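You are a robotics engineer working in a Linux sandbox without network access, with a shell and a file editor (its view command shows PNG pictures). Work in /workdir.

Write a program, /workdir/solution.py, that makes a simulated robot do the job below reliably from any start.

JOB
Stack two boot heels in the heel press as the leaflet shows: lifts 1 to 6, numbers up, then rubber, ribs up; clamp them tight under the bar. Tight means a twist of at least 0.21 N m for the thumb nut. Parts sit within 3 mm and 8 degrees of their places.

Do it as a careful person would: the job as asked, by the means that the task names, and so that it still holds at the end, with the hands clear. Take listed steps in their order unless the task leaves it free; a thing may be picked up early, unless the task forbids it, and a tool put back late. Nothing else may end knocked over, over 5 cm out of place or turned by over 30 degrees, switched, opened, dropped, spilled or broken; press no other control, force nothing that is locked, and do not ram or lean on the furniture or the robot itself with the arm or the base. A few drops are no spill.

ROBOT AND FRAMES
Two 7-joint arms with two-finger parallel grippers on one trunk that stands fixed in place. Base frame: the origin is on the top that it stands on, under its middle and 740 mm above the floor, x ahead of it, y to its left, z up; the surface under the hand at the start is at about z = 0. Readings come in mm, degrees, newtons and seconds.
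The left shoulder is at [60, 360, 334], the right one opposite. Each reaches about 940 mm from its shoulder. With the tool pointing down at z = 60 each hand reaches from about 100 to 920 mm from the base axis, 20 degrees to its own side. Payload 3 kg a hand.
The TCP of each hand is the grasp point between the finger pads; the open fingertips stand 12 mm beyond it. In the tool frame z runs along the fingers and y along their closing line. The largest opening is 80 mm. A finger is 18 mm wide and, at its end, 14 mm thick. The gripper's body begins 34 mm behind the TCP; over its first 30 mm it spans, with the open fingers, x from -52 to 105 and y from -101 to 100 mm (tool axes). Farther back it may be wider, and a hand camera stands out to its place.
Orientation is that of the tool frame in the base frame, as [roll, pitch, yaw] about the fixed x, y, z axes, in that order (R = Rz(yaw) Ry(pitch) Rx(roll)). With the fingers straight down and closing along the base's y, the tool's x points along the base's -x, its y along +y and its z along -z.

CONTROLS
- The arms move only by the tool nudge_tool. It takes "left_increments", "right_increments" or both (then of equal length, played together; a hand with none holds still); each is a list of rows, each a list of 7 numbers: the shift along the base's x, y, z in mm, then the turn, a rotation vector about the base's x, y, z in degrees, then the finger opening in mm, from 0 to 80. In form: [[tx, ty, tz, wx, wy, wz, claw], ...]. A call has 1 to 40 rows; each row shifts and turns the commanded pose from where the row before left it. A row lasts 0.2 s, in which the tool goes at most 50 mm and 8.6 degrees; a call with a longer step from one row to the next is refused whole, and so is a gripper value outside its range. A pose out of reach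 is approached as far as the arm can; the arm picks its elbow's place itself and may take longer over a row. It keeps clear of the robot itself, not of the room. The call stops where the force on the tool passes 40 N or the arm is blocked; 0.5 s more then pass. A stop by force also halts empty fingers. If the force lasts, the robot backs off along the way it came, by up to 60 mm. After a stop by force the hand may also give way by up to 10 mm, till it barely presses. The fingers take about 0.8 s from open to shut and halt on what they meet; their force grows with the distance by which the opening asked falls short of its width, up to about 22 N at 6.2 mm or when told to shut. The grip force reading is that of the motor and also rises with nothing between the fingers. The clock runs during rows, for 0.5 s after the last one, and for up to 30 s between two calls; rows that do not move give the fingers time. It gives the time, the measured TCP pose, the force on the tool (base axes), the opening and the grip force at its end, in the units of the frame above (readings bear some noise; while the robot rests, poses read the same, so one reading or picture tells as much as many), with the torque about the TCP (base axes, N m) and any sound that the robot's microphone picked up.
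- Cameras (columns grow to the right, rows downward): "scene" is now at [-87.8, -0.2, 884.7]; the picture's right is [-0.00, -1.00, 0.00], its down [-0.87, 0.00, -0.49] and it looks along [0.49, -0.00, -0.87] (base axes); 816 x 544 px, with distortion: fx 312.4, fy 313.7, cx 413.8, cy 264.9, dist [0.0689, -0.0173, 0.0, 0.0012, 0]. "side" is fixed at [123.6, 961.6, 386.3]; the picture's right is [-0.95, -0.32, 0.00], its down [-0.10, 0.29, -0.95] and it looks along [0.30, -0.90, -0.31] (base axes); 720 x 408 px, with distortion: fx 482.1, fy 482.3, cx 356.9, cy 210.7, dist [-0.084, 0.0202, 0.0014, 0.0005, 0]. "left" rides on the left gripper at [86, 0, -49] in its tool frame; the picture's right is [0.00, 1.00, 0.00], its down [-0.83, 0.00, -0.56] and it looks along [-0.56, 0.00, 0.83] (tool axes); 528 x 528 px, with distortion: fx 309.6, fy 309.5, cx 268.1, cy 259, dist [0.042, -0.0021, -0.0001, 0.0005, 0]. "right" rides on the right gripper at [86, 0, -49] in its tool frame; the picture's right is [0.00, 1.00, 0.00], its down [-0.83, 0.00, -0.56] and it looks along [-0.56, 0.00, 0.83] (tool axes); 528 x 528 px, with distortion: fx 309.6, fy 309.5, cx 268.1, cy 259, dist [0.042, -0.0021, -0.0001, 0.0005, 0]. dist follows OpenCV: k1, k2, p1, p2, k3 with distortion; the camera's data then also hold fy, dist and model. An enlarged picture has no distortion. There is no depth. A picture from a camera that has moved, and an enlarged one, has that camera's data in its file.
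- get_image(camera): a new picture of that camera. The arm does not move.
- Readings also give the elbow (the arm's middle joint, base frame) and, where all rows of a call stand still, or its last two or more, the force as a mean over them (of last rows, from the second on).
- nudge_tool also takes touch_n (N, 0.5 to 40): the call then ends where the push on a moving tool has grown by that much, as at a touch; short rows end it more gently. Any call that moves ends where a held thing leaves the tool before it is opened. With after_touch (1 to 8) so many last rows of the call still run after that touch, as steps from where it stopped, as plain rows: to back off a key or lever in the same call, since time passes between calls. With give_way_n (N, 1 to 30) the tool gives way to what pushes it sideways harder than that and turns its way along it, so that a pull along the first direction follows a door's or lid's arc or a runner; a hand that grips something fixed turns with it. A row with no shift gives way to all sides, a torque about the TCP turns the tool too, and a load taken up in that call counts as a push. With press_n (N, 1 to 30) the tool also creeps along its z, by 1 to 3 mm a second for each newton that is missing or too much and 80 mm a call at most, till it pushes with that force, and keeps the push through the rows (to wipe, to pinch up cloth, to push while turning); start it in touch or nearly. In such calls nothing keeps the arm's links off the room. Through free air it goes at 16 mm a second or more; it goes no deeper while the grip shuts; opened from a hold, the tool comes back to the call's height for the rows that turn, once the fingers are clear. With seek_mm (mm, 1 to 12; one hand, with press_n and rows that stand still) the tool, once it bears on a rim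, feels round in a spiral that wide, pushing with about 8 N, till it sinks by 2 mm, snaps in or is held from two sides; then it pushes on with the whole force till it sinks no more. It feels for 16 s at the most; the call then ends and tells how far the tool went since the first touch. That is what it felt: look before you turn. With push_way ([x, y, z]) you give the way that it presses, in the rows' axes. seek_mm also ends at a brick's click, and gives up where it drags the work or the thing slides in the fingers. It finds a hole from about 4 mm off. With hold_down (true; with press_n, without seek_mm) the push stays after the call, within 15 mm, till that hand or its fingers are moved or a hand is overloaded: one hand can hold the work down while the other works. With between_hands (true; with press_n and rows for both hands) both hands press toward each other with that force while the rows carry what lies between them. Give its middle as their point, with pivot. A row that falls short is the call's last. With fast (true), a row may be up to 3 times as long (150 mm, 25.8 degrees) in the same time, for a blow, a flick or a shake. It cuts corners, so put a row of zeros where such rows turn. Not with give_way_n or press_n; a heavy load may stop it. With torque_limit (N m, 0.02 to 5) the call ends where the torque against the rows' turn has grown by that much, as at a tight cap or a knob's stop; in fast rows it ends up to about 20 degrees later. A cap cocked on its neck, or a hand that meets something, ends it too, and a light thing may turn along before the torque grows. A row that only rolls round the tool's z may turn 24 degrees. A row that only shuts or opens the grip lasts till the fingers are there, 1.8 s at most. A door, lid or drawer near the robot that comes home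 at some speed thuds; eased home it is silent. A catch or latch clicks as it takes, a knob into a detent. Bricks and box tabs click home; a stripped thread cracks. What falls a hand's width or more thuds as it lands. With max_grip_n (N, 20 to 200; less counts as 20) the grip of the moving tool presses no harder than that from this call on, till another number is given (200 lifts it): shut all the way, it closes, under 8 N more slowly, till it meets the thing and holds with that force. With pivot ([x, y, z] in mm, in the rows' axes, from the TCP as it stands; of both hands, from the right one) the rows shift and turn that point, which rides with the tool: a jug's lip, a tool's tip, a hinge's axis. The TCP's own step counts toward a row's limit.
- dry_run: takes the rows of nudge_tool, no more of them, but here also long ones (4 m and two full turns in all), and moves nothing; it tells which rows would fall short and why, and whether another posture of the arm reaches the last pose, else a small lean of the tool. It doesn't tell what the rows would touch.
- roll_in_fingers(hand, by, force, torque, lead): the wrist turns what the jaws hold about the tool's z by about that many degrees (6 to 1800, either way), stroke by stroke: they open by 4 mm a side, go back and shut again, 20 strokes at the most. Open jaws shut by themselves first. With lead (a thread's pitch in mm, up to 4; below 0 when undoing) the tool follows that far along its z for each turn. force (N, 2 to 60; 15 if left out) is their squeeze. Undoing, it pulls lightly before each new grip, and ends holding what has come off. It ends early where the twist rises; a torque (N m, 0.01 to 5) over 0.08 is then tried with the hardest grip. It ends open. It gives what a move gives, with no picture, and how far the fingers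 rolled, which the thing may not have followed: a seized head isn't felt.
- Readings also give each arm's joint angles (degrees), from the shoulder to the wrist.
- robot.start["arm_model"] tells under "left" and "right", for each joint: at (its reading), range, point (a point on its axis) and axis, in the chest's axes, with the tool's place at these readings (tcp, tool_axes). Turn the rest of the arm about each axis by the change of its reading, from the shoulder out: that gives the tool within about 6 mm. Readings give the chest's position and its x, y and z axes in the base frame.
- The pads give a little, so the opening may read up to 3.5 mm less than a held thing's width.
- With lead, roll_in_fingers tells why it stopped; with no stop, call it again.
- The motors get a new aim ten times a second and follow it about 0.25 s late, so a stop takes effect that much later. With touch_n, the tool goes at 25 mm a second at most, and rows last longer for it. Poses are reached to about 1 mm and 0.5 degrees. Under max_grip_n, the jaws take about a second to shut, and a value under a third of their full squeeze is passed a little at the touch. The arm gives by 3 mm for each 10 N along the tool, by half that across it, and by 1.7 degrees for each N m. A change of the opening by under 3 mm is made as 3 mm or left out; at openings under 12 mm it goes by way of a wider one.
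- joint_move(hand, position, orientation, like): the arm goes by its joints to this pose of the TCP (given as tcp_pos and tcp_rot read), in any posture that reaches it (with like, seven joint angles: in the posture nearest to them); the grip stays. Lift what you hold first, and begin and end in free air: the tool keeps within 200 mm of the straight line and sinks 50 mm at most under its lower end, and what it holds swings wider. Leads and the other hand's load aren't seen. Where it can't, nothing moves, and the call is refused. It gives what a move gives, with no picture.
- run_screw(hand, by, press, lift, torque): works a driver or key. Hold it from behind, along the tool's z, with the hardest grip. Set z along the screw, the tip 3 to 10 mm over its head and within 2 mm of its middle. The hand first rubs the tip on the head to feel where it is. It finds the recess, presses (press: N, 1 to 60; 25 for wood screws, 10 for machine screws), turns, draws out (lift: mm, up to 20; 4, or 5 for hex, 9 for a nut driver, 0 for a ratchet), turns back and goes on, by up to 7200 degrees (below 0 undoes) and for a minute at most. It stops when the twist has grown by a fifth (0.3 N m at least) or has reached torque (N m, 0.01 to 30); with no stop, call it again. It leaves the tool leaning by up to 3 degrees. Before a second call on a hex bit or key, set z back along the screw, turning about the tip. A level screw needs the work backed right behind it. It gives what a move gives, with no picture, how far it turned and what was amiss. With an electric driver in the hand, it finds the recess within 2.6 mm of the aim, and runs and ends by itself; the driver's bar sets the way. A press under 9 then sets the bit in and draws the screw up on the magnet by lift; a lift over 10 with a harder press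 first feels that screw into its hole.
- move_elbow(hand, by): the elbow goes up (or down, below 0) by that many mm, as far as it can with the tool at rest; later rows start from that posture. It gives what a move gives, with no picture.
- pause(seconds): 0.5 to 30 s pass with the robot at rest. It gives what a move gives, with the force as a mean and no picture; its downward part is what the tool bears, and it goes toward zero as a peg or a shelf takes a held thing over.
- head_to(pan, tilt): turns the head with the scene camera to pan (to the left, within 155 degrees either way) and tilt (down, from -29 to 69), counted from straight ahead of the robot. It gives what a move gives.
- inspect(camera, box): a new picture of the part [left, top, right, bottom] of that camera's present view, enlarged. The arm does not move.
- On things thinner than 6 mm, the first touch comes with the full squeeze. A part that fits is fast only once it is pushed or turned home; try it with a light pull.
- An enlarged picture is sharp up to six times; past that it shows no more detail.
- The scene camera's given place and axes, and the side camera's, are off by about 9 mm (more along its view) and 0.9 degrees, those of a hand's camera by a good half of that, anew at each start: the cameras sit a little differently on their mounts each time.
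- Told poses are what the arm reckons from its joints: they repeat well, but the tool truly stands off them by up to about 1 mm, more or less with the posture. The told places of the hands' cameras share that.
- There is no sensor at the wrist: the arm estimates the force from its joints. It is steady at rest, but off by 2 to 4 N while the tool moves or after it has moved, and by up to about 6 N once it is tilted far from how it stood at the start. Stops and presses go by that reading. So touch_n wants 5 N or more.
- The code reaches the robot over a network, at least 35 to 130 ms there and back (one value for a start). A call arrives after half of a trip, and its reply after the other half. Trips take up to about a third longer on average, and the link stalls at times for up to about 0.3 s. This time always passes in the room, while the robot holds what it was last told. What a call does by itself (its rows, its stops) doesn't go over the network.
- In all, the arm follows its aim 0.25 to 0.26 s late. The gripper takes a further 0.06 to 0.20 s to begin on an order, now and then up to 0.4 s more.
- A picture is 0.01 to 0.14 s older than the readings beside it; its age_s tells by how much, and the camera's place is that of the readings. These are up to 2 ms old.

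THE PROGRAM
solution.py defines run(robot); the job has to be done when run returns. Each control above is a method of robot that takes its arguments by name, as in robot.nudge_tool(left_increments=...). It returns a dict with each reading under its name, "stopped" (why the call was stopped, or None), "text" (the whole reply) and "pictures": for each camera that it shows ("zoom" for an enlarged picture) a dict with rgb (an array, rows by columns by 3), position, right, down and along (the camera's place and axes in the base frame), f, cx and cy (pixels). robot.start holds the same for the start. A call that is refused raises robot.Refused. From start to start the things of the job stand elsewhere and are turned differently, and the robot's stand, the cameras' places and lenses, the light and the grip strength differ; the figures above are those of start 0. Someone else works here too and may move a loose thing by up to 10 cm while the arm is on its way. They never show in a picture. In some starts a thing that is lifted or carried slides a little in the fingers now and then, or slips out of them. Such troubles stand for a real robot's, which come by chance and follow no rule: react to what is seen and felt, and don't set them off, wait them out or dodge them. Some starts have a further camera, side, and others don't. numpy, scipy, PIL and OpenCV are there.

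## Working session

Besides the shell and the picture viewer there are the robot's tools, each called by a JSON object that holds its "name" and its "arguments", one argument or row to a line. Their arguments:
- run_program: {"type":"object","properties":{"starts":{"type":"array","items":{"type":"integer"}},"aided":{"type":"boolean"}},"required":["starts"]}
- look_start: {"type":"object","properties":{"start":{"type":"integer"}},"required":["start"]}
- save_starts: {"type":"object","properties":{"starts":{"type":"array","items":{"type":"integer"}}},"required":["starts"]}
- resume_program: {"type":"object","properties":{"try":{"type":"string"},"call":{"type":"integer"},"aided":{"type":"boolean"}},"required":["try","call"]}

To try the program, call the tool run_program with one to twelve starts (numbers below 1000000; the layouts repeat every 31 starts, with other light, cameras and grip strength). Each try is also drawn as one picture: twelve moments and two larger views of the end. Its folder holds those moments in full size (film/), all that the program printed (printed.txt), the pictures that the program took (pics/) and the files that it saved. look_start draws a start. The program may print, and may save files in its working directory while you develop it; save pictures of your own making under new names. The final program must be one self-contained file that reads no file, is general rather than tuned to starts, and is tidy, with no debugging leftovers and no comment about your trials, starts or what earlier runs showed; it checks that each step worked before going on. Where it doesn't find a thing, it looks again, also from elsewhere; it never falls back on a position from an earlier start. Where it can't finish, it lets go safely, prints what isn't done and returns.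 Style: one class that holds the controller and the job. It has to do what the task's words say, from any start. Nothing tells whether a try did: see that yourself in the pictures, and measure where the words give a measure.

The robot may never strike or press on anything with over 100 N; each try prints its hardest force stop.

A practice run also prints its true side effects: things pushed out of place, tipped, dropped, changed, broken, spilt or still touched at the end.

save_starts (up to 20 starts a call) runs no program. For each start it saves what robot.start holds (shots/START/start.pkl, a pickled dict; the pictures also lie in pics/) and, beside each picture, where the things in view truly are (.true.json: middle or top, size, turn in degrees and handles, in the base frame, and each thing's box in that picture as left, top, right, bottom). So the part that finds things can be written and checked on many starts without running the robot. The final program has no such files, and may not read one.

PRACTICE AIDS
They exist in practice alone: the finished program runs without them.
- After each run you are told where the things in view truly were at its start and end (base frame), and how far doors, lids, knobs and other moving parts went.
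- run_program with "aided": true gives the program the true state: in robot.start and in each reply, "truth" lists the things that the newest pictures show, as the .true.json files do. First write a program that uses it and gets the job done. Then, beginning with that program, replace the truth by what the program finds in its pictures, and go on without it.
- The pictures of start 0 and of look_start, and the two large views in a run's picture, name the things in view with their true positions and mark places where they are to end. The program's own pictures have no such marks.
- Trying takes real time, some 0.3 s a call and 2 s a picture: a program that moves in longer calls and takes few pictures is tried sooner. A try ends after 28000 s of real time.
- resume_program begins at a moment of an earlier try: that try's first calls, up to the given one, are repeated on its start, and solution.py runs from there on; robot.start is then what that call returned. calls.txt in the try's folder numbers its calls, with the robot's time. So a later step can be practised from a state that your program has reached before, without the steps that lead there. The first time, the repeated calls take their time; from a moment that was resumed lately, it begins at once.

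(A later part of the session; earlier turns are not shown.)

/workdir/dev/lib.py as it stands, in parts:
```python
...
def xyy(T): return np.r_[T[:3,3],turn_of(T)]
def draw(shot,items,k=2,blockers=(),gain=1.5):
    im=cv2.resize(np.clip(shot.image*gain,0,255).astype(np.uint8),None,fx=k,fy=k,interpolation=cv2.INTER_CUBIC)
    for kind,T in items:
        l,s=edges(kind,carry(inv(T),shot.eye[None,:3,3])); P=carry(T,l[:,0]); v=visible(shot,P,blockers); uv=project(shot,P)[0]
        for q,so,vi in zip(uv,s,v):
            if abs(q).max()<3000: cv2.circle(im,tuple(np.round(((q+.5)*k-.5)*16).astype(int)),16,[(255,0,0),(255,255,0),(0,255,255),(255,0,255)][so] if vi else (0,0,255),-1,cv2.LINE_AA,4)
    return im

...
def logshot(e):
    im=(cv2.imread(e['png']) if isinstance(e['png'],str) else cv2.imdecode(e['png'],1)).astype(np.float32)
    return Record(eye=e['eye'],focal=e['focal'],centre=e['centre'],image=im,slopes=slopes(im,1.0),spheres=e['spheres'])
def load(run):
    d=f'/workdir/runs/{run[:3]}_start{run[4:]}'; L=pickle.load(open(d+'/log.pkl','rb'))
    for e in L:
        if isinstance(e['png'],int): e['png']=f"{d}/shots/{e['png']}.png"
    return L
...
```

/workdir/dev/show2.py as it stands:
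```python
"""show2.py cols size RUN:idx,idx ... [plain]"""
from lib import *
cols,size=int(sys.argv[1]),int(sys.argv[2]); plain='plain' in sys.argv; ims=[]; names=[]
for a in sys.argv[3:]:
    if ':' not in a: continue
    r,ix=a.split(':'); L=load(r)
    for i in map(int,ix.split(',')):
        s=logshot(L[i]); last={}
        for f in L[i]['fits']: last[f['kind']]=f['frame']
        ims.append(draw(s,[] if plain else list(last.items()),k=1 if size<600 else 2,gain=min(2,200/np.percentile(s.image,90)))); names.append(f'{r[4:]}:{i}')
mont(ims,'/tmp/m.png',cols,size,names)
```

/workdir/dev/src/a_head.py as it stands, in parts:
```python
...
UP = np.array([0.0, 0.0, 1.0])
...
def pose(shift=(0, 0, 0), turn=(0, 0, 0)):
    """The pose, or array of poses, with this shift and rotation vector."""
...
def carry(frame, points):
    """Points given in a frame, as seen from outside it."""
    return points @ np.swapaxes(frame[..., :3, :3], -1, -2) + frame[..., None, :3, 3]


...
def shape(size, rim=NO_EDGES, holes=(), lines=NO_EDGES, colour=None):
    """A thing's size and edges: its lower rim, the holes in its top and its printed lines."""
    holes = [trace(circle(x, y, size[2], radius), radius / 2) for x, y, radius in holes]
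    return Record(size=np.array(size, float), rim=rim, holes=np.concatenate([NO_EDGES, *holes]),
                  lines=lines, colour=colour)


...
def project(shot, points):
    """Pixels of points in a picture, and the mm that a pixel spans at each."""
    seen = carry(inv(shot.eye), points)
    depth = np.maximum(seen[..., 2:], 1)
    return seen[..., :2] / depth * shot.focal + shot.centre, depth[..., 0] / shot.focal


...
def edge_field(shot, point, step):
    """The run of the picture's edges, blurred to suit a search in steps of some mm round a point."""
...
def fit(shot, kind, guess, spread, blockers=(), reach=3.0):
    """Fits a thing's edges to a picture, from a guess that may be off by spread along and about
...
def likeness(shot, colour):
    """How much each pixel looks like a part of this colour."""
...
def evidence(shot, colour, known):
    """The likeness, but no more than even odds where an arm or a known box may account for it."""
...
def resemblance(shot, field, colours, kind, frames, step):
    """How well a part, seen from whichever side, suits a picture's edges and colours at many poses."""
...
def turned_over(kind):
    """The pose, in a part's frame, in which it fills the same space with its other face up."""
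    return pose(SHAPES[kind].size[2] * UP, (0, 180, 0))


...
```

```bash
cd /workdir/dev; sed -n 168,179p ../runs/057_start100/notes.txt | cut -c1-260; python3 show2.py 3 520 057_100:31,33,34,35,44,45 plain; sed -n 175,190p src/a_head.py; sed -n 425,559p src/a_head.py
```

```text
[72] plan nut 1 [439.17 279.81] right 0.00 0 direct [228. 194.] [0. 0. 0.] [0. 0.]
[73]     joint r t145 [439.5 279.5 133.3] q [  58   48    2   76   -2   56 -180] [-2. -0.  2.  0. -2. -0.  1.] F [-0.9  1.6  0.6] w 40.90 
[74]     nudge r t146 [439.3 279.6  58.2] q [  57   55    3   74   -3   50 -179]  F [-0.3  1.3  0.9] w 35.90 
[75]   fit#24 nut at [438.7 279.3   0.2] d [ 0.6 -0.2  0.2 -0.  -0.   0. ] seen 1.00 match 0.97 holes 1.00
[75]   fit#24 nut at [437.1 276.6  -4. ] d [ 3.2  0.   0.   0.  -0.  -0.2] seen 1.00 match 0.43 holes 0.69
[76]     nudge r t148 [438.9 279.   33.3] q [  57   58    3   73   -4   48 -179]  F [-0.1  1.   2.1] w 35.90 
[77]     nudge r t150 [438.7 279.3  13.7] q [  58   60    2   72   -2   47 -180]  F [-0.2  1.5  1.9] w 35.90 
[78]     nudge r t151 [438.7 279.4  13.8] q [  58   60    2   72   -2   47 -180]  F [-0.2  1.7  2.1] w 29.40 
[79]     nudge r t154 [438.9 279.2 135.2] q [  57   48    4   76   -3   56 -179]  F [-0.5  0.8  0.1] w 29.40 
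[80]     joint r t156 [342.6 263.9 138.1] q [  63   36    3   95   -2   48 -151] [-10.  15.   3. -26.  -2.  11. -37.] F [-1.   0.8  0.8] w 0.00 stopped (right hand): the held thing left the tool; the commanded pose is now the measured one heard: thud
[80] TROUBLE the nut slipped out of the fingers
[81]     nudge r t157 [345.3 262.3 137.7] q [  63   36    3   95   -2   48 -151]  F [-0.5  0.4  1. ] w 6.10 
0
def edges(kind, eye):
    """The edges of a thing that show from a point in its frame, and the sort of each."""
    model = SHAPES[kind]
    top = model.rim.copy()
    top[:, 0, 2] = model.size[2]
    facing = (np.cross(top[:, 1], UP) * (eye - top[:, 0])).sum(1) > 0
    groups = [np.where(facing[:, None, None], model.rim, top), top[facing], model.holes, model.lines]
    return np.concatenate(groups), np.repeat([RIM, CREASE, HOLE, LINE], [len(g) for g in groups])


def askew(thing):
    """Whether some of a part's underside is clearly off the table."""
    return carry(thing.frame, SHAPES[thing.kind].rim[:, 0] * (1, 1, 0))[:, 2].max() > 4


def body(kind, frame):
def coloured_spots(shot, centre, span, blockers):
    """Middles of the patches on the table that are clearly redder or darker than it is."""
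    side = np.arange(-span, span + 1, 2.0)
    points = np.dstack([*np.meshgrid(side + centre[0], side + centre[1]), np.full([len(side)] * 2, 8)])
    pixels = project(shot, points)[0]
    inside = ((pixels > 0) & (pixels < shot.image.shape[1::-1])).all(2)
    if not inside.any():
        return []
    tones = np.log(sample(cv2.GaussianBlur(shot.image, None, 1.5), pixels) + 5)
    lit = inside & (tones.mean(2) >= np.median(tones.mean(2)[inside]))
    tones -= np.median(tones[lit], 0)
    patches = inside & ((tones[..., 0] - tones[..., 2] > 0.25) | (tones.max(2) < -0.8))
    patches = cv2.morphologyEx(patches.astype(np.uint8), cv2.MORPH_CLOSE, np.ones((4, 4)))
    depth = cv2.GaussianBlur(cv2.distanceTransform(patches, cv2.DIST_L2, 5) * 2, None, 1.5)
    peaks = points[(depth == cv2.dilate(depth, np.ones((21, 21)))) & (depth > 9) & (depth < 36)]
    return peaks[visible(shot, peaks, blockers)] * (1, 1, 0)


def colour_of(shot, centre, radius):
    """The name of a round patch's tone: its lightness, redness and yellowness against the table."""
    rings = np.array([circle(*centre, radius * share) for share in (0.6, 0.8, 1)]
                     + [circle(*centre, distance) for distance in (38, 44, 50)])
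    tones = np.log(sample(shot.image, project(shot, rings)[0]) + 5).reshape(2, -1, 3)
    lit = tones[1][tones[1].mean(1) >= np.median(tones[1].mean(1))]
    red, green, blue = np.median(tones[0], 0) - np.median(lit, 0)
    misses = {name: norm(np.subtract((green, red - green, green - blue), tone) * (0.4, 2, 1))
              for name, tone in TONES.items()}
    return min(misses, key=misses.get) if min(misses.values()) < 0.45 else "other"


def likeness(shot, colour):
    """How much each pixel looks like a part of this colour."""
    tones = np.log(cv2.GaussianBlur(shot.image, None, 1.5) + 5)
    lit = tones[tones[..., 2] >= np.percentile(tones[..., 2], 85)]
    red, green, blue = np.moveaxis(tones - np.median(lit, 0), -1, 0)
    misses = (np.dstack([green, red - green, green - blue]) - TONES[colour]) * (0.4, 2, 1)
    return np.exp(-(misses ** 2).sum(2) / 0.4 ** 2).astype(np.float32)


def has_colour(shot, kind, frame):
    """Whether the top of a thing at this pose is nearer to its own colour than to another part's."""
    model = SHAPES[kind]
    pixels = project(shot, carry(frame, model.rim[None, :, 0] * (0.75, 0.75, 0) + model.size * UP))[0]
    return model.colour in (None, max(TONES, key=lambda colour: np.median(sample(likeness(shot, colour), pixels))))


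def evidence(shot, colour, known):
    """The likeness, but no more than even odds where an arm or a known box may account for it."""
    ceiling = np.ones(shot.image.shape[:2], np.float32)
    for solid in known:
        corners = project(shot, carry(solid.frame, grid(*[(half + 1, 2 * half + 2) for half in solid.half])))[0]
        cv2.fillConvexPoly(ceiling, cv2.convexHull(corners.clip(-9000, 9000).astype(np.int32)), 0.45)
    for pixel, scale, radius in zip(*project(shot, shot.spheres[:, :3]), shot.spheres[:, 3]):
        if scale * shot.focal > 30:
            cv2.circle(ceiling, pixel.clip(-9000, 9000).astype(int).tolist(), int(radius / scale), 0.3, -1)
    result = np.minimum(likeness(shot, colour), ceiling)
    result[[0, -1]] = result[:, [0, -1]] = 0.3
    return result


def stray_seeds(shots, maps, kind, centre, known, random):
    """Clouds of poses, one for each of the likeliest places of a fallen part near a centre."""
    if kind == "bar":
        for shot in shots:
            flat = search(shot, kind, around(pose(centre), (120, 6), (120, 6), yaw=(88, 4)), 6)
            shifts = np.outer(random.uniform(0, 60, 3000), (shot.eye - flat)[:3, 3] / shot.eye[2, 3])
            yield pose(shifts) @ flat @ pose(random.normal(0, (12, 4, 1), (3000, 3)), random.normal(0, (8, 14, 3), (3000, 3)))
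        return
    points = grid((140, 5), (140, 5), (30, 5)) + centre + 33 * UP
    votes = 1.0 * (gaps(known, points[:, None], 0) > 1)
    for shot, image in zip(shots, maps):
        smooth = cv2.GaussianBlur(image, None, 7 / project(shot, centre[None])[1][0])
        votes *= sample(smooth, project(shot, points.reshape(57, -1, 3))[0]).ravel()
    for _ in range(4):
        peak = points[votes.argmax()]
        votes[norm(points - peak, axis=1) < 30] = 0
        turns = Rotation.random(3000, random_state=random).as_rotvec(degrees=True)
        yield pose(random.normal(peak, 5, (3000, 3)), turns) @ pose(-SHAPES[kind].size * UP / 2)


def resemblance(shot, field, colours, kind, frames, step):
    """How well a part, seen from whichever side, suits a picture's edges and colours at many poses."""
    def at_height(lines, heights):
        return lines * ((1, 1, 0), (1, 1, 1)) + heights[..., None, None] * (UP, 0 * UP)

    model = SHAPES[kind]
    rim, height = model.rim[::len(model.rim) // 28], model.size[2]
    eye = carry(inv(frames), shot.eye[None, :3, 3])
    above = eye[..., 2] > height / 2
    facing = (np.cross(rim[:, 1], UP) * (eye - rim[:, 0])).sum(2) > 0
    outline, normals, scale = project_edges(shot, frames, at_height(rim, height * (facing != above)))
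    face = project_edges(shot, frames, at_height(upper_edges(kind, 50), height * above))
    scores = (alignment(field, outline, normals) + alignment(field, *face[:2])) / 2
    if colours is not None:
        outward = normals * (np.where(above, 1, -1) / scale)[..., None]
        inside = np.c_[sample(colours, outline - 2 * outward),
                       sample(colours, (outline + outline.mean(1, keepdims=True)) / 2)]
        scores += inside.mean(1) - sample(colours, outline + (1 + step) * outward).mean(1)
    return scores


def stray_poses(shots, kind, centre, known, random):
    """The likeliest poses of a part that lies anyhow near a centre: clouds of poses, each drawn
    round the best of the cloud before it, close in on what the pictures show."""
    model, steps, found = SHAPES[kind], (8, 6, 5, 4, 3, 2, 2, 1.5, 1, 1), []
    maps = [model.colour and evidence(shot, model.colour, known) for shot in shots]
    fields = {step: [edge_field(shot, centre, step) for shot in shots] for step in steps}
    for frames in stray_seeds(shots, maps, kind, centre, known, random):
        for step in steps:
            frames = frames[(frames[:, 2, 2] > -0.1) & (carry(frames, model.rim[::9, 0])[..., 2].min(1) > -4)]
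            scores = sum(resemblance(*view, kind, frames, step) for view in zip(shots, fields[step], maps))
            best = frames[scores.argsort()[::-1][:10 * int(step) + 10]]
            jolts = random.normal(0, step, (2000, 6)) * random.random((2000, 1))
            jolts[:150 * int(step - 1), 5] *= 15
            frames = random.choice(best, 2000) @ pose(jolts[:, :3] / 2, jolts[:, 3:] * 120 / model.size[0])
        found.append((scores.max() / len(shots), best[0]))
    say("stray", kind, *[f"{s:.2f}@{f[:3, 3].round()}" for s, f in found]) #DEV
    return [frame for _, frame in sorted(found, key=lambda item: -item[0])]


def turned_over(kind):
    """The pose, in a part's frame, in which it fills the same space with its other face up."""
    return pose(SHAPES[kind].size[2] * UP, (0, 180, 0))


def face_down(shot, found):
    """Whether a lift shows no number, or a rubber no ribs."""
    if found.kind not in HEEL:
        return False
    x, y = np.meshgrid(np.arange(-8, 8.1, 0.4), np.arange(-4, 15.1, 0.4))
    points = carry(found.frame, np.dstack([x, y, np.full(x.shape, SHAPES[found.kind].size[2])]))
    patch = np.log(sample(shot.image, project(shot, points)[0]).mean(2) + 5)
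    patch, least = (patch.mean(1, keepdims=True), 0.018) if found.kind == "rubber" else (patch, 0.07)
    say("face", found.kind, (cv2.GaussianBlur(patch, None, 1) - cv2.GaussianBlur(patch, None, 6)).std() * 100.0) #DEV
    return (cv2.GaussianBlur(patch, None, 1) - cv2.GaussianBlur(patch, None, 6)).std() < least
```

View /tmp/m.png

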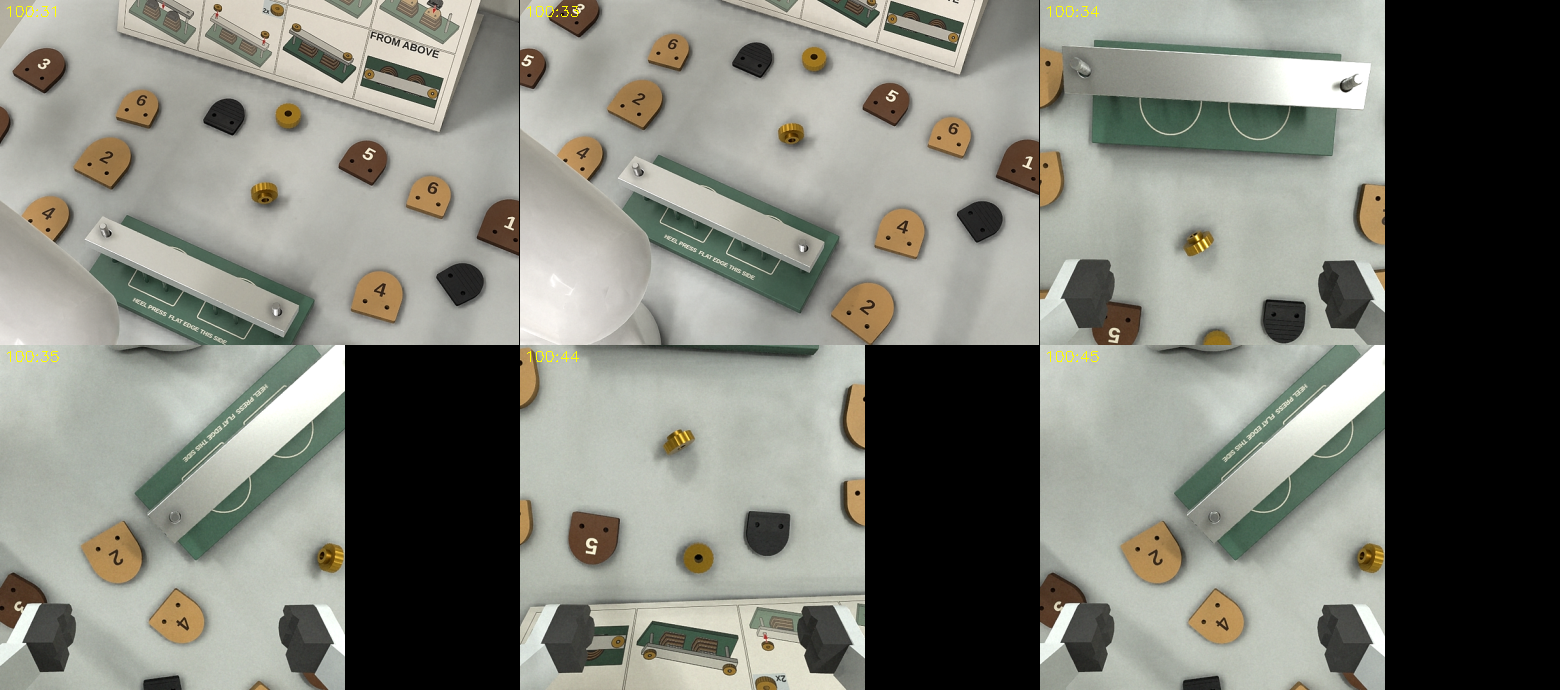

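```bash
cd /workdir/dev; sed -n 1,22p src/a_head.py; sed -n 118,174p src/a_head.py; sed -n 190,200p src/a_head.py; sed -n 290,424p src/a_head.py; cat lib.py | head -60
```

```text
"""Stacks two boot heels in the heel press and clamps them under the bar.

Lengths are in mm and angles in degrees; a pose is a 4 x 4 matrix. A thing's frame lies in the
middle of its underside, with y toward the round end of a heel.
"""
import re
from functools import cache
from itertools import count, islice, product
from types import SimpleNamespace as Record

import cv2
import numpy as np
from numpy.linalg import inv, norm
from scipy.optimize import least_squares
from scipy.sparse.csgraph import dijkstra
from scipy.spatial.distance import cdist
from scipy.spatial.transform import Rotation

UP = np.array([0.0, 0.0, 1.0])


# ---------------------------------------------------------------------------- geometry
    arc = [(width / 2 * np.cos(a), length * (0.515 * np.sin(a) - 0.015), 0) for a in angles]
    return np.array([(0.48 * width, -length / 2, 0), *arc, (-0.48 * width, -length / 2, 0)])


# ---------------------------------------------------------------------------- the things

PLATE_TOP, PIN_TOP, STUD_TOP = 14.0, 61.0, 89.0
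HEEL_X, FLAT_EDGE_Y, PIN_X, PIN_INSET = 42.0, -26.0, 12.0, 13.0
STUD_X, STUD_Y, NUT_HUB = 98.0, -6.0, 4.0
LEAFLET_SLOPE = 59.0
HEEL = ["lift 1", "lift 2", "lift 3", "lift 4", "lift 5", "lift 6", "rubber"]
NO_EDGES = np.zeros((0, 2, 3))


def shape(size, rim=NO_EDGES, holes=(), lines=NO_EDGES, colour=None):
    """A thing's size and edges: its lower rim, the holes in its top and its printed lines."""
    holes = [trace(circle(x, y, size[2], radius), radius / 2) for x, y, radius in holes]
    return Record(size=np.array(size, float), rim=rim, holes=np.concatenate([NO_EDGES, *holes]),
                  lines=lines, colour=colour)


def heel_shape(level):
    width, length, rubber = 58 - 2.6 * level, 62 - 3.0 * level, HEEL[level] == "rubber"
    holes = [(side * PIN_X, PIN_INSET - length / 2, 2.6) for side in (-1, 1)]
    return shape((width, length, 5 if rubber else 7), trace(heel_outline(width, length), 2), holes,
                 colour="black" if rubber else ("brown", "tan")[level % 2])


def press_shape():
    """The plate, and both sides of its white outlines, each with the white on its left."""
    lines = []
    for side in (-1, 1):
        middle = (side * HEEL_X, FLAT_EDGE_Y + 31, PLATE_TOP)
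        lines.append(trace(heel_outline(59.8, 63.8) + middle, 4))
        lines.append(trace(heel_outline(56.2, 60.2)[::-1] + middle, 4))
    return shape((232, 96, PLATE_TOP), trace(rectangle(231.7, 95.7, 2), 3), lines=np.concatenate(lines))


def leaflet_shape():
    """The frames round the leaflet's pictures, on a page that leans back."""
    rules = [((x, 7, 0), (x, 266, 0)) for x in np.linspace(-201.3, 201.3, 5)]
    rules += [((-201, y, 0), (201, y, 0)) for y in np.linspace(7.2, 266.3, 4)]
    lines = np.concatenate([trace(rule, 18, closed=False) for rule in rules])
    return shape((420, 297, 0), lines=lines @ pose(turn=(LEAFLET_SLOPE, 0, 0))[:3, :3].T)


SHAPES = {kind: heel_shape(level) for level, kind in enumerate(HEEL)} | {
    "bar": shape((228, 34, 12), trace(rectangle(228, 34), 3), [(-STUD_X, 0, 5), (STUD_X, 0, 5)]),
    "nut": shape((30, 30, 14), trace(circle(0, 0, NUT_HUB, 14.6), 1.5), [(0, 0, 4.3)], colour="yellow"),
    "press": press_shape(),
    "leaflet": leaflet_shape(),
}
TONES = {"brown": (-1.0, 0.35, 0.27), "tan": (-0.3, 0.25, 0.41), "black": (-1.43, 0.0, 0.0),
         "yellow": (-0.45, 0.27, 1.12)}
RIM, CREASE, HOLE, LINE = range(4)


def body(kind, frame):
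    """The box round a loose thing."""
    half = SHAPES[kind].size / 2
    return box(half * UP, half, half[0] if kind == "nut" else 2, frame)


# ---------------------------------------------------------------------------- the arms

HANDS = ("left", "right")
OTHER = {"left": "right", "right": "left"}
MIRROR = {"left": np.diag([1.0, -1, 1, 1]), "right": np.eye(4)}
def project(shot, points):
    """Pixels of points in a picture, and the mm that a pixel spans at each."""
    seen = carry(inv(shot.eye), points)
    depth = np.maximum(seen[..., 2:], 1)
    return seen[..., :2] / depth * shot.focal + shot.centre, depth[..., 0] / shot.focal


def project_edges(shot, frame, lines):
    """Pixels of edge points, the edges' normals there (to their right), and mm per pixel."""
    points, directions = np.moveaxis(lines, -2, 0)
    pixels, scale = project(shot, carry(frame, points))
    along = project(shot, carry(frame, points + 0.5 * directions))[0] - pixels
    along /= norm(along, axis=-1, keepdims=True) + 1e-9
    return pixels, along[..., ::-1] * (-1, 1), scale


def sample(image, pixels):
    """The image's values at a table of pixels."""
    return cv2.remap(image, pixels.astype(np.float32), None, cv2.INTER_LINEAR,
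                     borderMode=cv2.BORDER_REPLICATE)


def slopes(image, blur):
    smooth = cv2.GaussianBlur(image, None, blur)
    return [cv2.Sobel(smooth, -1, *order, scale=1 / 8) for order in ((1, 0), (0, 1))]


def visible(shot, points, blockers=()):
    """Which points lie in the picture with neither an arm nor a box in front of them."""
    pixels, _ = project(shot, points)
    shown = ((pixels > 4) & (pixels < np.array(shot.image.shape[1::-1]) - 5)).all(1)
    eye = shot.eye[:3, 3]
    rays = points - eye
    centres, radii = shot.spheres[:, :3] - eye, shot.spheres[:, 3]
    share = np.clip(rays @ centres.T / (rays ** 2).sum(1, keepdims=True), 0, 1)
    shown &= (norm(share[..., None] * rays[:, None] - centres, axis=2) > radii).all(1)
    for solid in blockers:
        start = carry(inv(solid.frame), eye[None])
        walls = np.array([-1, 1])[:, None, None] * (solid.half + 1.5)
        crossings = (walls - start) / (rays @ solid.frame[:3, :3] + 1e-9)
        enter, leave = crossings.min(0).max(1), crossings.max(0).min(1)
        shown &= (enter > leave) | (enter > 1) | (leave < 0)
    return shown


def edge_field(shot, point, step):
    """The run of the picture's edges, blurred to suit a search in steps of some mm round a point."""
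    blur = max(1.0, 0.4 * step / project(shot, point[None])[1][0])
    dx, dy = slopes(np.log(shot.image + 20), blur)
    strength = (dx ** 2 + dy ** 2).sum(2) + (0.04 / blur) ** 2
    field = np.dstack([(dx ** 2 - dy ** 2).sum(2), (2 * dx * dy).sum(2)]) / strength[..., None]
    field[[0, -1]] = field[:, [0, -1]] = 0
    return field


def alignment(field, pixels, normals):
    """How well each row of edge points runs along the picture's edges."""
    found, (nx, ny) = sample(field, pixels), np.moveaxis(normals, -1, 0)
    return (found[..., 0] * (nx ** 2 - ny ** 2) + found[..., 1] * 2 * nx * ny).mean(1)


def upper_edges(kind, most):
    """At most so many points of the edges on a thing's top."""
    lines = edges(kind, 1000 * UP)[0]
    return lines[::1 + len(lines) // most]


def search(shot, kind, candidates, step):
    """The candidate pose at which a thing's upper edges suit the picture best."""
    field = edge_field(shot, candidates[len(candidates) // 2, :3, 3], step)
    scores = [alignment(field, *project_edges(shot, some, upper_edges(kind, 130))[:2])
              for some in np.array_split(candidates, 1 + len(candidates) // 2000)]
    return candidates[np.concatenate(scores).argmax()]


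def edges_near(shot, frame, lines, sorts, reach):
    """For each of a thing's edge points: the picture's edges across it (offsets in mm and
    strengths), how fast a shift or turn of the thing moves it that way, and a pixel's size."""
    pixels, normals, scale = project_edges(shot, frame, lines)
    steps = np.linspace(-reach, reach, 61)
    spots = pixels[:, None] + (steps / scale[:, None])[..., None] * normals[:, None]
    dx, dy = (sample(slope, spots) for slope in shot.slopes)
    across = dx * normals[:, None, :1] + dy * normals[:, None, 1:]
    rise = (across ** 2).sum(2)
    before, here, after = rise[:, :-2], rise[:, 1:-1], rise[:, 2:]
    peak = (here > before) & (here >= after)
    peak &= (sorts != LINE)[:, None] | (across[:, 1:-1].sum(2) < 0)
    parallel = (rise / ((dx ** 2 + dy ** 2).sum(2) + 1e-9))[:, 1:-1] ** 3
    faint = (0.012 * (sample(shot.image, spots).mean((1, 2)) + 60)) ** 2
    strength = peak * parallel * here / (here + faint[:, None] + 0.1 * here.max(1, keepdims=True))
    bend = np.minimum(before - 2 * here + after, -1e-9)
    offsets = steps[1:-1] + peak * (before - after) / (2 * bend) * (steps[1] - steps[0])
    nudged = frame @ pose(0.05 * np.eye(6)[:, :3], 0.05 * np.eye(6)[:, 3:])
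    moved = project(shot, carry(nudged, lines[:, 0]))[0] - pixels
    return offsets, strength, ((moved * normals).sum(2) * scale / 0.05).T, scale[:, None]


def fit(shot, kind, guess, spread, blockers=(), reach=3.0):
    """Fits a thing's edges to a picture, from a guess that may be off by spread along and about
    its axes. Gives its pose, the share of its outline in sight, and how much of that and of
    its holes the picture bears out."""
    firmness, change = (np.array(spread) + 1e-6) ** -2, np.zeros(6)
    for width in (reach, reach / 2, 0.8, 0.5):
        frame = guess @ pose(change[:3], change[3:])
        lines, sorts = edges(kind, carry(inv(frame), shot.eye[None, :3, 3]))
        shown = visible(shot, carry(frame, lines[:, 0]), blockers)
        outline = (sorts == RIM) | (sorts == LINE)
        if not shown[outline].any():
            return Record(kind=kind, frame=guess, seen=0.0, match=0.0, holes=0.0)
        offsets, strength, rates, scale = edges_near(shot, frame, lines[shown], sorts[shown],
                                                     2 * width + 1)
        step = np.zeros(6)
        for tolerance in np.maximum(np.geomspace(width, width / 2, 6)[:, None, None], 0.7 * scale):
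            belief = strength * np.exp(-0.5 * ((offsets - rates @ step[:, None]) / tolerance) ** 2)
            total = belief.sum(1) + 1e-9
            weighted = rates.T * total / (total + 0.15) / (0.5 + tolerance[:, 0]) ** 2
            step = np.linalg.solve(weighted @ rates + np.diag(firmness),
                                   weighted @ ((belief * offsets).sum(1) / total) - firmness * change)
        change += step
    matched = ((abs(offsets - rates @ step[:, None]) < 0.35 + 0.7 * scale) & (strength > 0.25)).any(1)
    holes = matched[sorts[shown] == HOLE]
    return Record(kind=kind, frame=guess @ pose(change[:3], change[3:]), seen=shown[outline].mean(),
                  match=matched[outline[shown]].mean(), holes=holes.sum() / max(1, len(holes)))


def merit(found):
    return found.match + found.holes / 2


def around(frame, x=0, y=0, z=0, roll=0, pitch=0, yaw=0):
    """Poses round a frame; each range along or about its axes is (half span, step)."""
    offsets = grid(x, y, z, roll, pitch, yaw)
    return frame @ pose(offsets[:, :3], offsets[:, 3:])


import sys,pickle,time,json,glob
exec(compile(open('/workdir/dev/src/a_head.py').read()+open('/workdir/dev/src/b_job.py').read(),'/workdir/dev/main.py','exec'))
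from mont import mont
np.set_printoptions(precision=2,suppress=True,linewidth=170)
def tool_of(st,h):
    T=np.eye(4); T[:3,:3]=Rotation.from_euler('xyz',st[h+'_tcp_rot'],degrees=True).as_matrix(); T[:3,3]=st[h+'_tcp_pos']; return T
def mkshot(e,mount=np.eye(4)):
    p=e['pic']; st=e['state']; eye=np.eye(4); eye[:3]=np.c_[p['right'],p['down'],p['along'],p['position']]
    U,_,V=np.linalg.svd(eye[:3,:3]); eye[:3,:3]=U@V
    eye=eye@mount; S=[]
    for h in HANDS:
        g=gripper_spheres(st[h+'_gripper_width'])
        if h==e['cam']: g=g[len(HAND_SPHERES):]; S.append(np.c_[carry(tool_of(st,h),g[:,1:4]),g[:,4]])
        else: g=np.r_[ARM_SPHERES,g]; S.append(np.c_[arm_spheres(h,np.array(st[h+'_joint angles']),g),g[:,4]])
    im=p['rgb'].astype(np.float32)
    return Record(eye=eye,focal=p['f'],centre=np.array([p['cx'],p['cy']]),image=im,slopes=slopes(im,1.0),spheres=np.concatenate(S))
def xyy(T): return np.r_[T[:3,3],turn_of(T)]
def draw(shot,items,k=2,blockers=(),gain=1.5):
    im=cv2.resize(np.clip(shot.image*gain,0,255).astype(np.uint8),None,fx=k,fy=k,interpolation=cv2.INTER_CUBIC)
    for kind,T in items:
        l,s=edges(kind,carry(inv(T),shot.eye[None,:3,3])); P=carry(T,l[:,0]); v=visible(shot,P,blockers); uv=project(shot,P)[0]
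        for q,so,vi in zip(uv,s,v):
            if abs(q).max()<3000: cv2.circle(im,tuple(np.round(((q+.5)*k-.5)*16).astype(int)),16,[(255,0,0),(255,255,0),(0,255,255),(255,0,255)][so] if vi else (0,0,255),-1,cv2.LINE_AA,4)
    return im

def truth(s):
    out=[]
    for f in sorted(glob.glob(f'/workdir/shots/{s}/pics/*.true.json')):
      for t in json.load(open(f))['things']:
        n=t['name']; k={'heel press':'press','rubber top piece':'rubber','clamp bar':'bar','thumb nut':'nut'}.get(n)
        if n=='heel lift': k=HEEL[round((62-t['size'][1])/3)]
        T=pose((*t['centre'][:2],0),(0,0,t['yaw']))
        if k and not any(k==a and norm(T-b)<5 for a,b in out): out.append((k,T))
    return out
class Fake:
    class Refused(Exception): pass
    def __init__(s,n): s.start=pickle.load(open(f'/workdir/shots/{n}/start.pkl','rb'))
def say(*a): pass
def logshot(e):
    im=(cv2.imread(e['png']) if isinstance(e['png'],str) else cv2.imdecode(e['png'],1)).astype(np.float32)
    return Record(eye=e['eye'],focal=e['focal'],centre=e['centre'],image=im,slopes=slopes(im,1.0),spheres=e['spheres'])
def load(run):
    d=f'/workdir/runs/{run[:3]}_start{run[4:]}'; L=pickle.load(open(d+'/log.pkl','rb'))
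    for e in L:
        if isinstance(e['png'],int): e['png']=f"{d}/shots/{e['png']}.png"
    return L
def ASIDE(a): return 0
```

```bash
cd /workdir/dev; ls *.py | tr '\n' ' '; cat > /tmp/w1.py <<'EOF'
import sys; sys.path.insert(0,'/workdir/dev')
from lib import *
L=load('057_100')
ids=[33,34,44,35]
S=[logshot(L[i]) for i in ids]
centre=np.array([380.,277,0])
def wheels(c, yaws): 
    return np.array([pose((x,y,14.6),yaw*UP)@pose(turn=(0,90,0))@pose(-9*UP) for x,y in c for yaw in yaws])
F=wheels([(x,y) for x in np.arange(370,390,1.) for y in np.arange(268,288,1.)], np.arange(0,360,5))
ims=[]
for step in (3,1):
    tot=0
    for s in S[:2]:
        tot=tot+np.concatenate([resemblance(s,edge_field(s,centre,step),evidence(s,'yellow',[]),'nut',f,step) for f in np.array_split(F,10)])
    b=F[tot.argmax()]; print(step, tot.max()/2, xyy(b), carry(b,9*UP[None]))
for s,i in zip(S,ids):
    face = b if (inv(b) @ s.eye)[2, 3] > 0 else b @ turned_over('nut')
    f=fit(s,'nut',face,(1,1,1,2,2,2),reach=2); print(i,f.seen,f.match,f.holes)
    p=project(s,carry(b,9*UP[None]))[0][0]*6; im=draw(s,[('nut',b)],k=6,gain=1); x,y=np.clip(p.astype(int),200,np.array(im.shape[1::-1])-200)
    lk=cv2.resize((likeness(s,'yellow')*255).astype(np.uint8),None,fx=6,fy=6)
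    ims.append(np.vstack([im[y-200:y+200,x-200:x+200], np.dstack([lk[y-200:y+200,x-200:x+200]]*3)]))
cv2.imwrite('/tmp/m.png',np.hstack(ims)[...,::-1])
EOF
python3 /tmp/w1.py
```

```text
base.py build.py cf.py cf2.py col.py conv.py e1.py e10.py e11.py e12.py e13.py e14.py e15.py e16.py e17.py e18.py e19.py e2.py e20.py e21.py e22.py e23.py e24.py e3.py e4.py e5.py e6.py e7.py e8.py e9.py ed.py ed1.py ed2.py ed3.py ed4.py ed5.py ed6.py ed7.py geo.py kin.py leaf.py lib.py m1.py m2.py m3.py m4.py m5.py m6.py m7.py mont.py mp.py nt.py nutpos.py p1.py p2.py p3.py p4.py plan_test.py pz.py rb.py rt.py show.py show2.py slips.py t.py t2.py why.py 0
3 1.0282908154374901 [ 382.79  279.5    14.6   110.4    29.58 -110.4 ] [[375.  275.   14.6]]
1 0.9573291693964658 [ 382.79  279.5    14.6   110.4    29.58 -110.4 ] [[375.  275.   14.6]]
33 1.0 0.9836065573770492 0.23076923076923078
34 1.0 0.6065573770491803 0.23076923076923078
44 1.0 0.8360655737704918 0.6923076923076923
35 0.7704918032786885 1.0 0.3076923076923077
```

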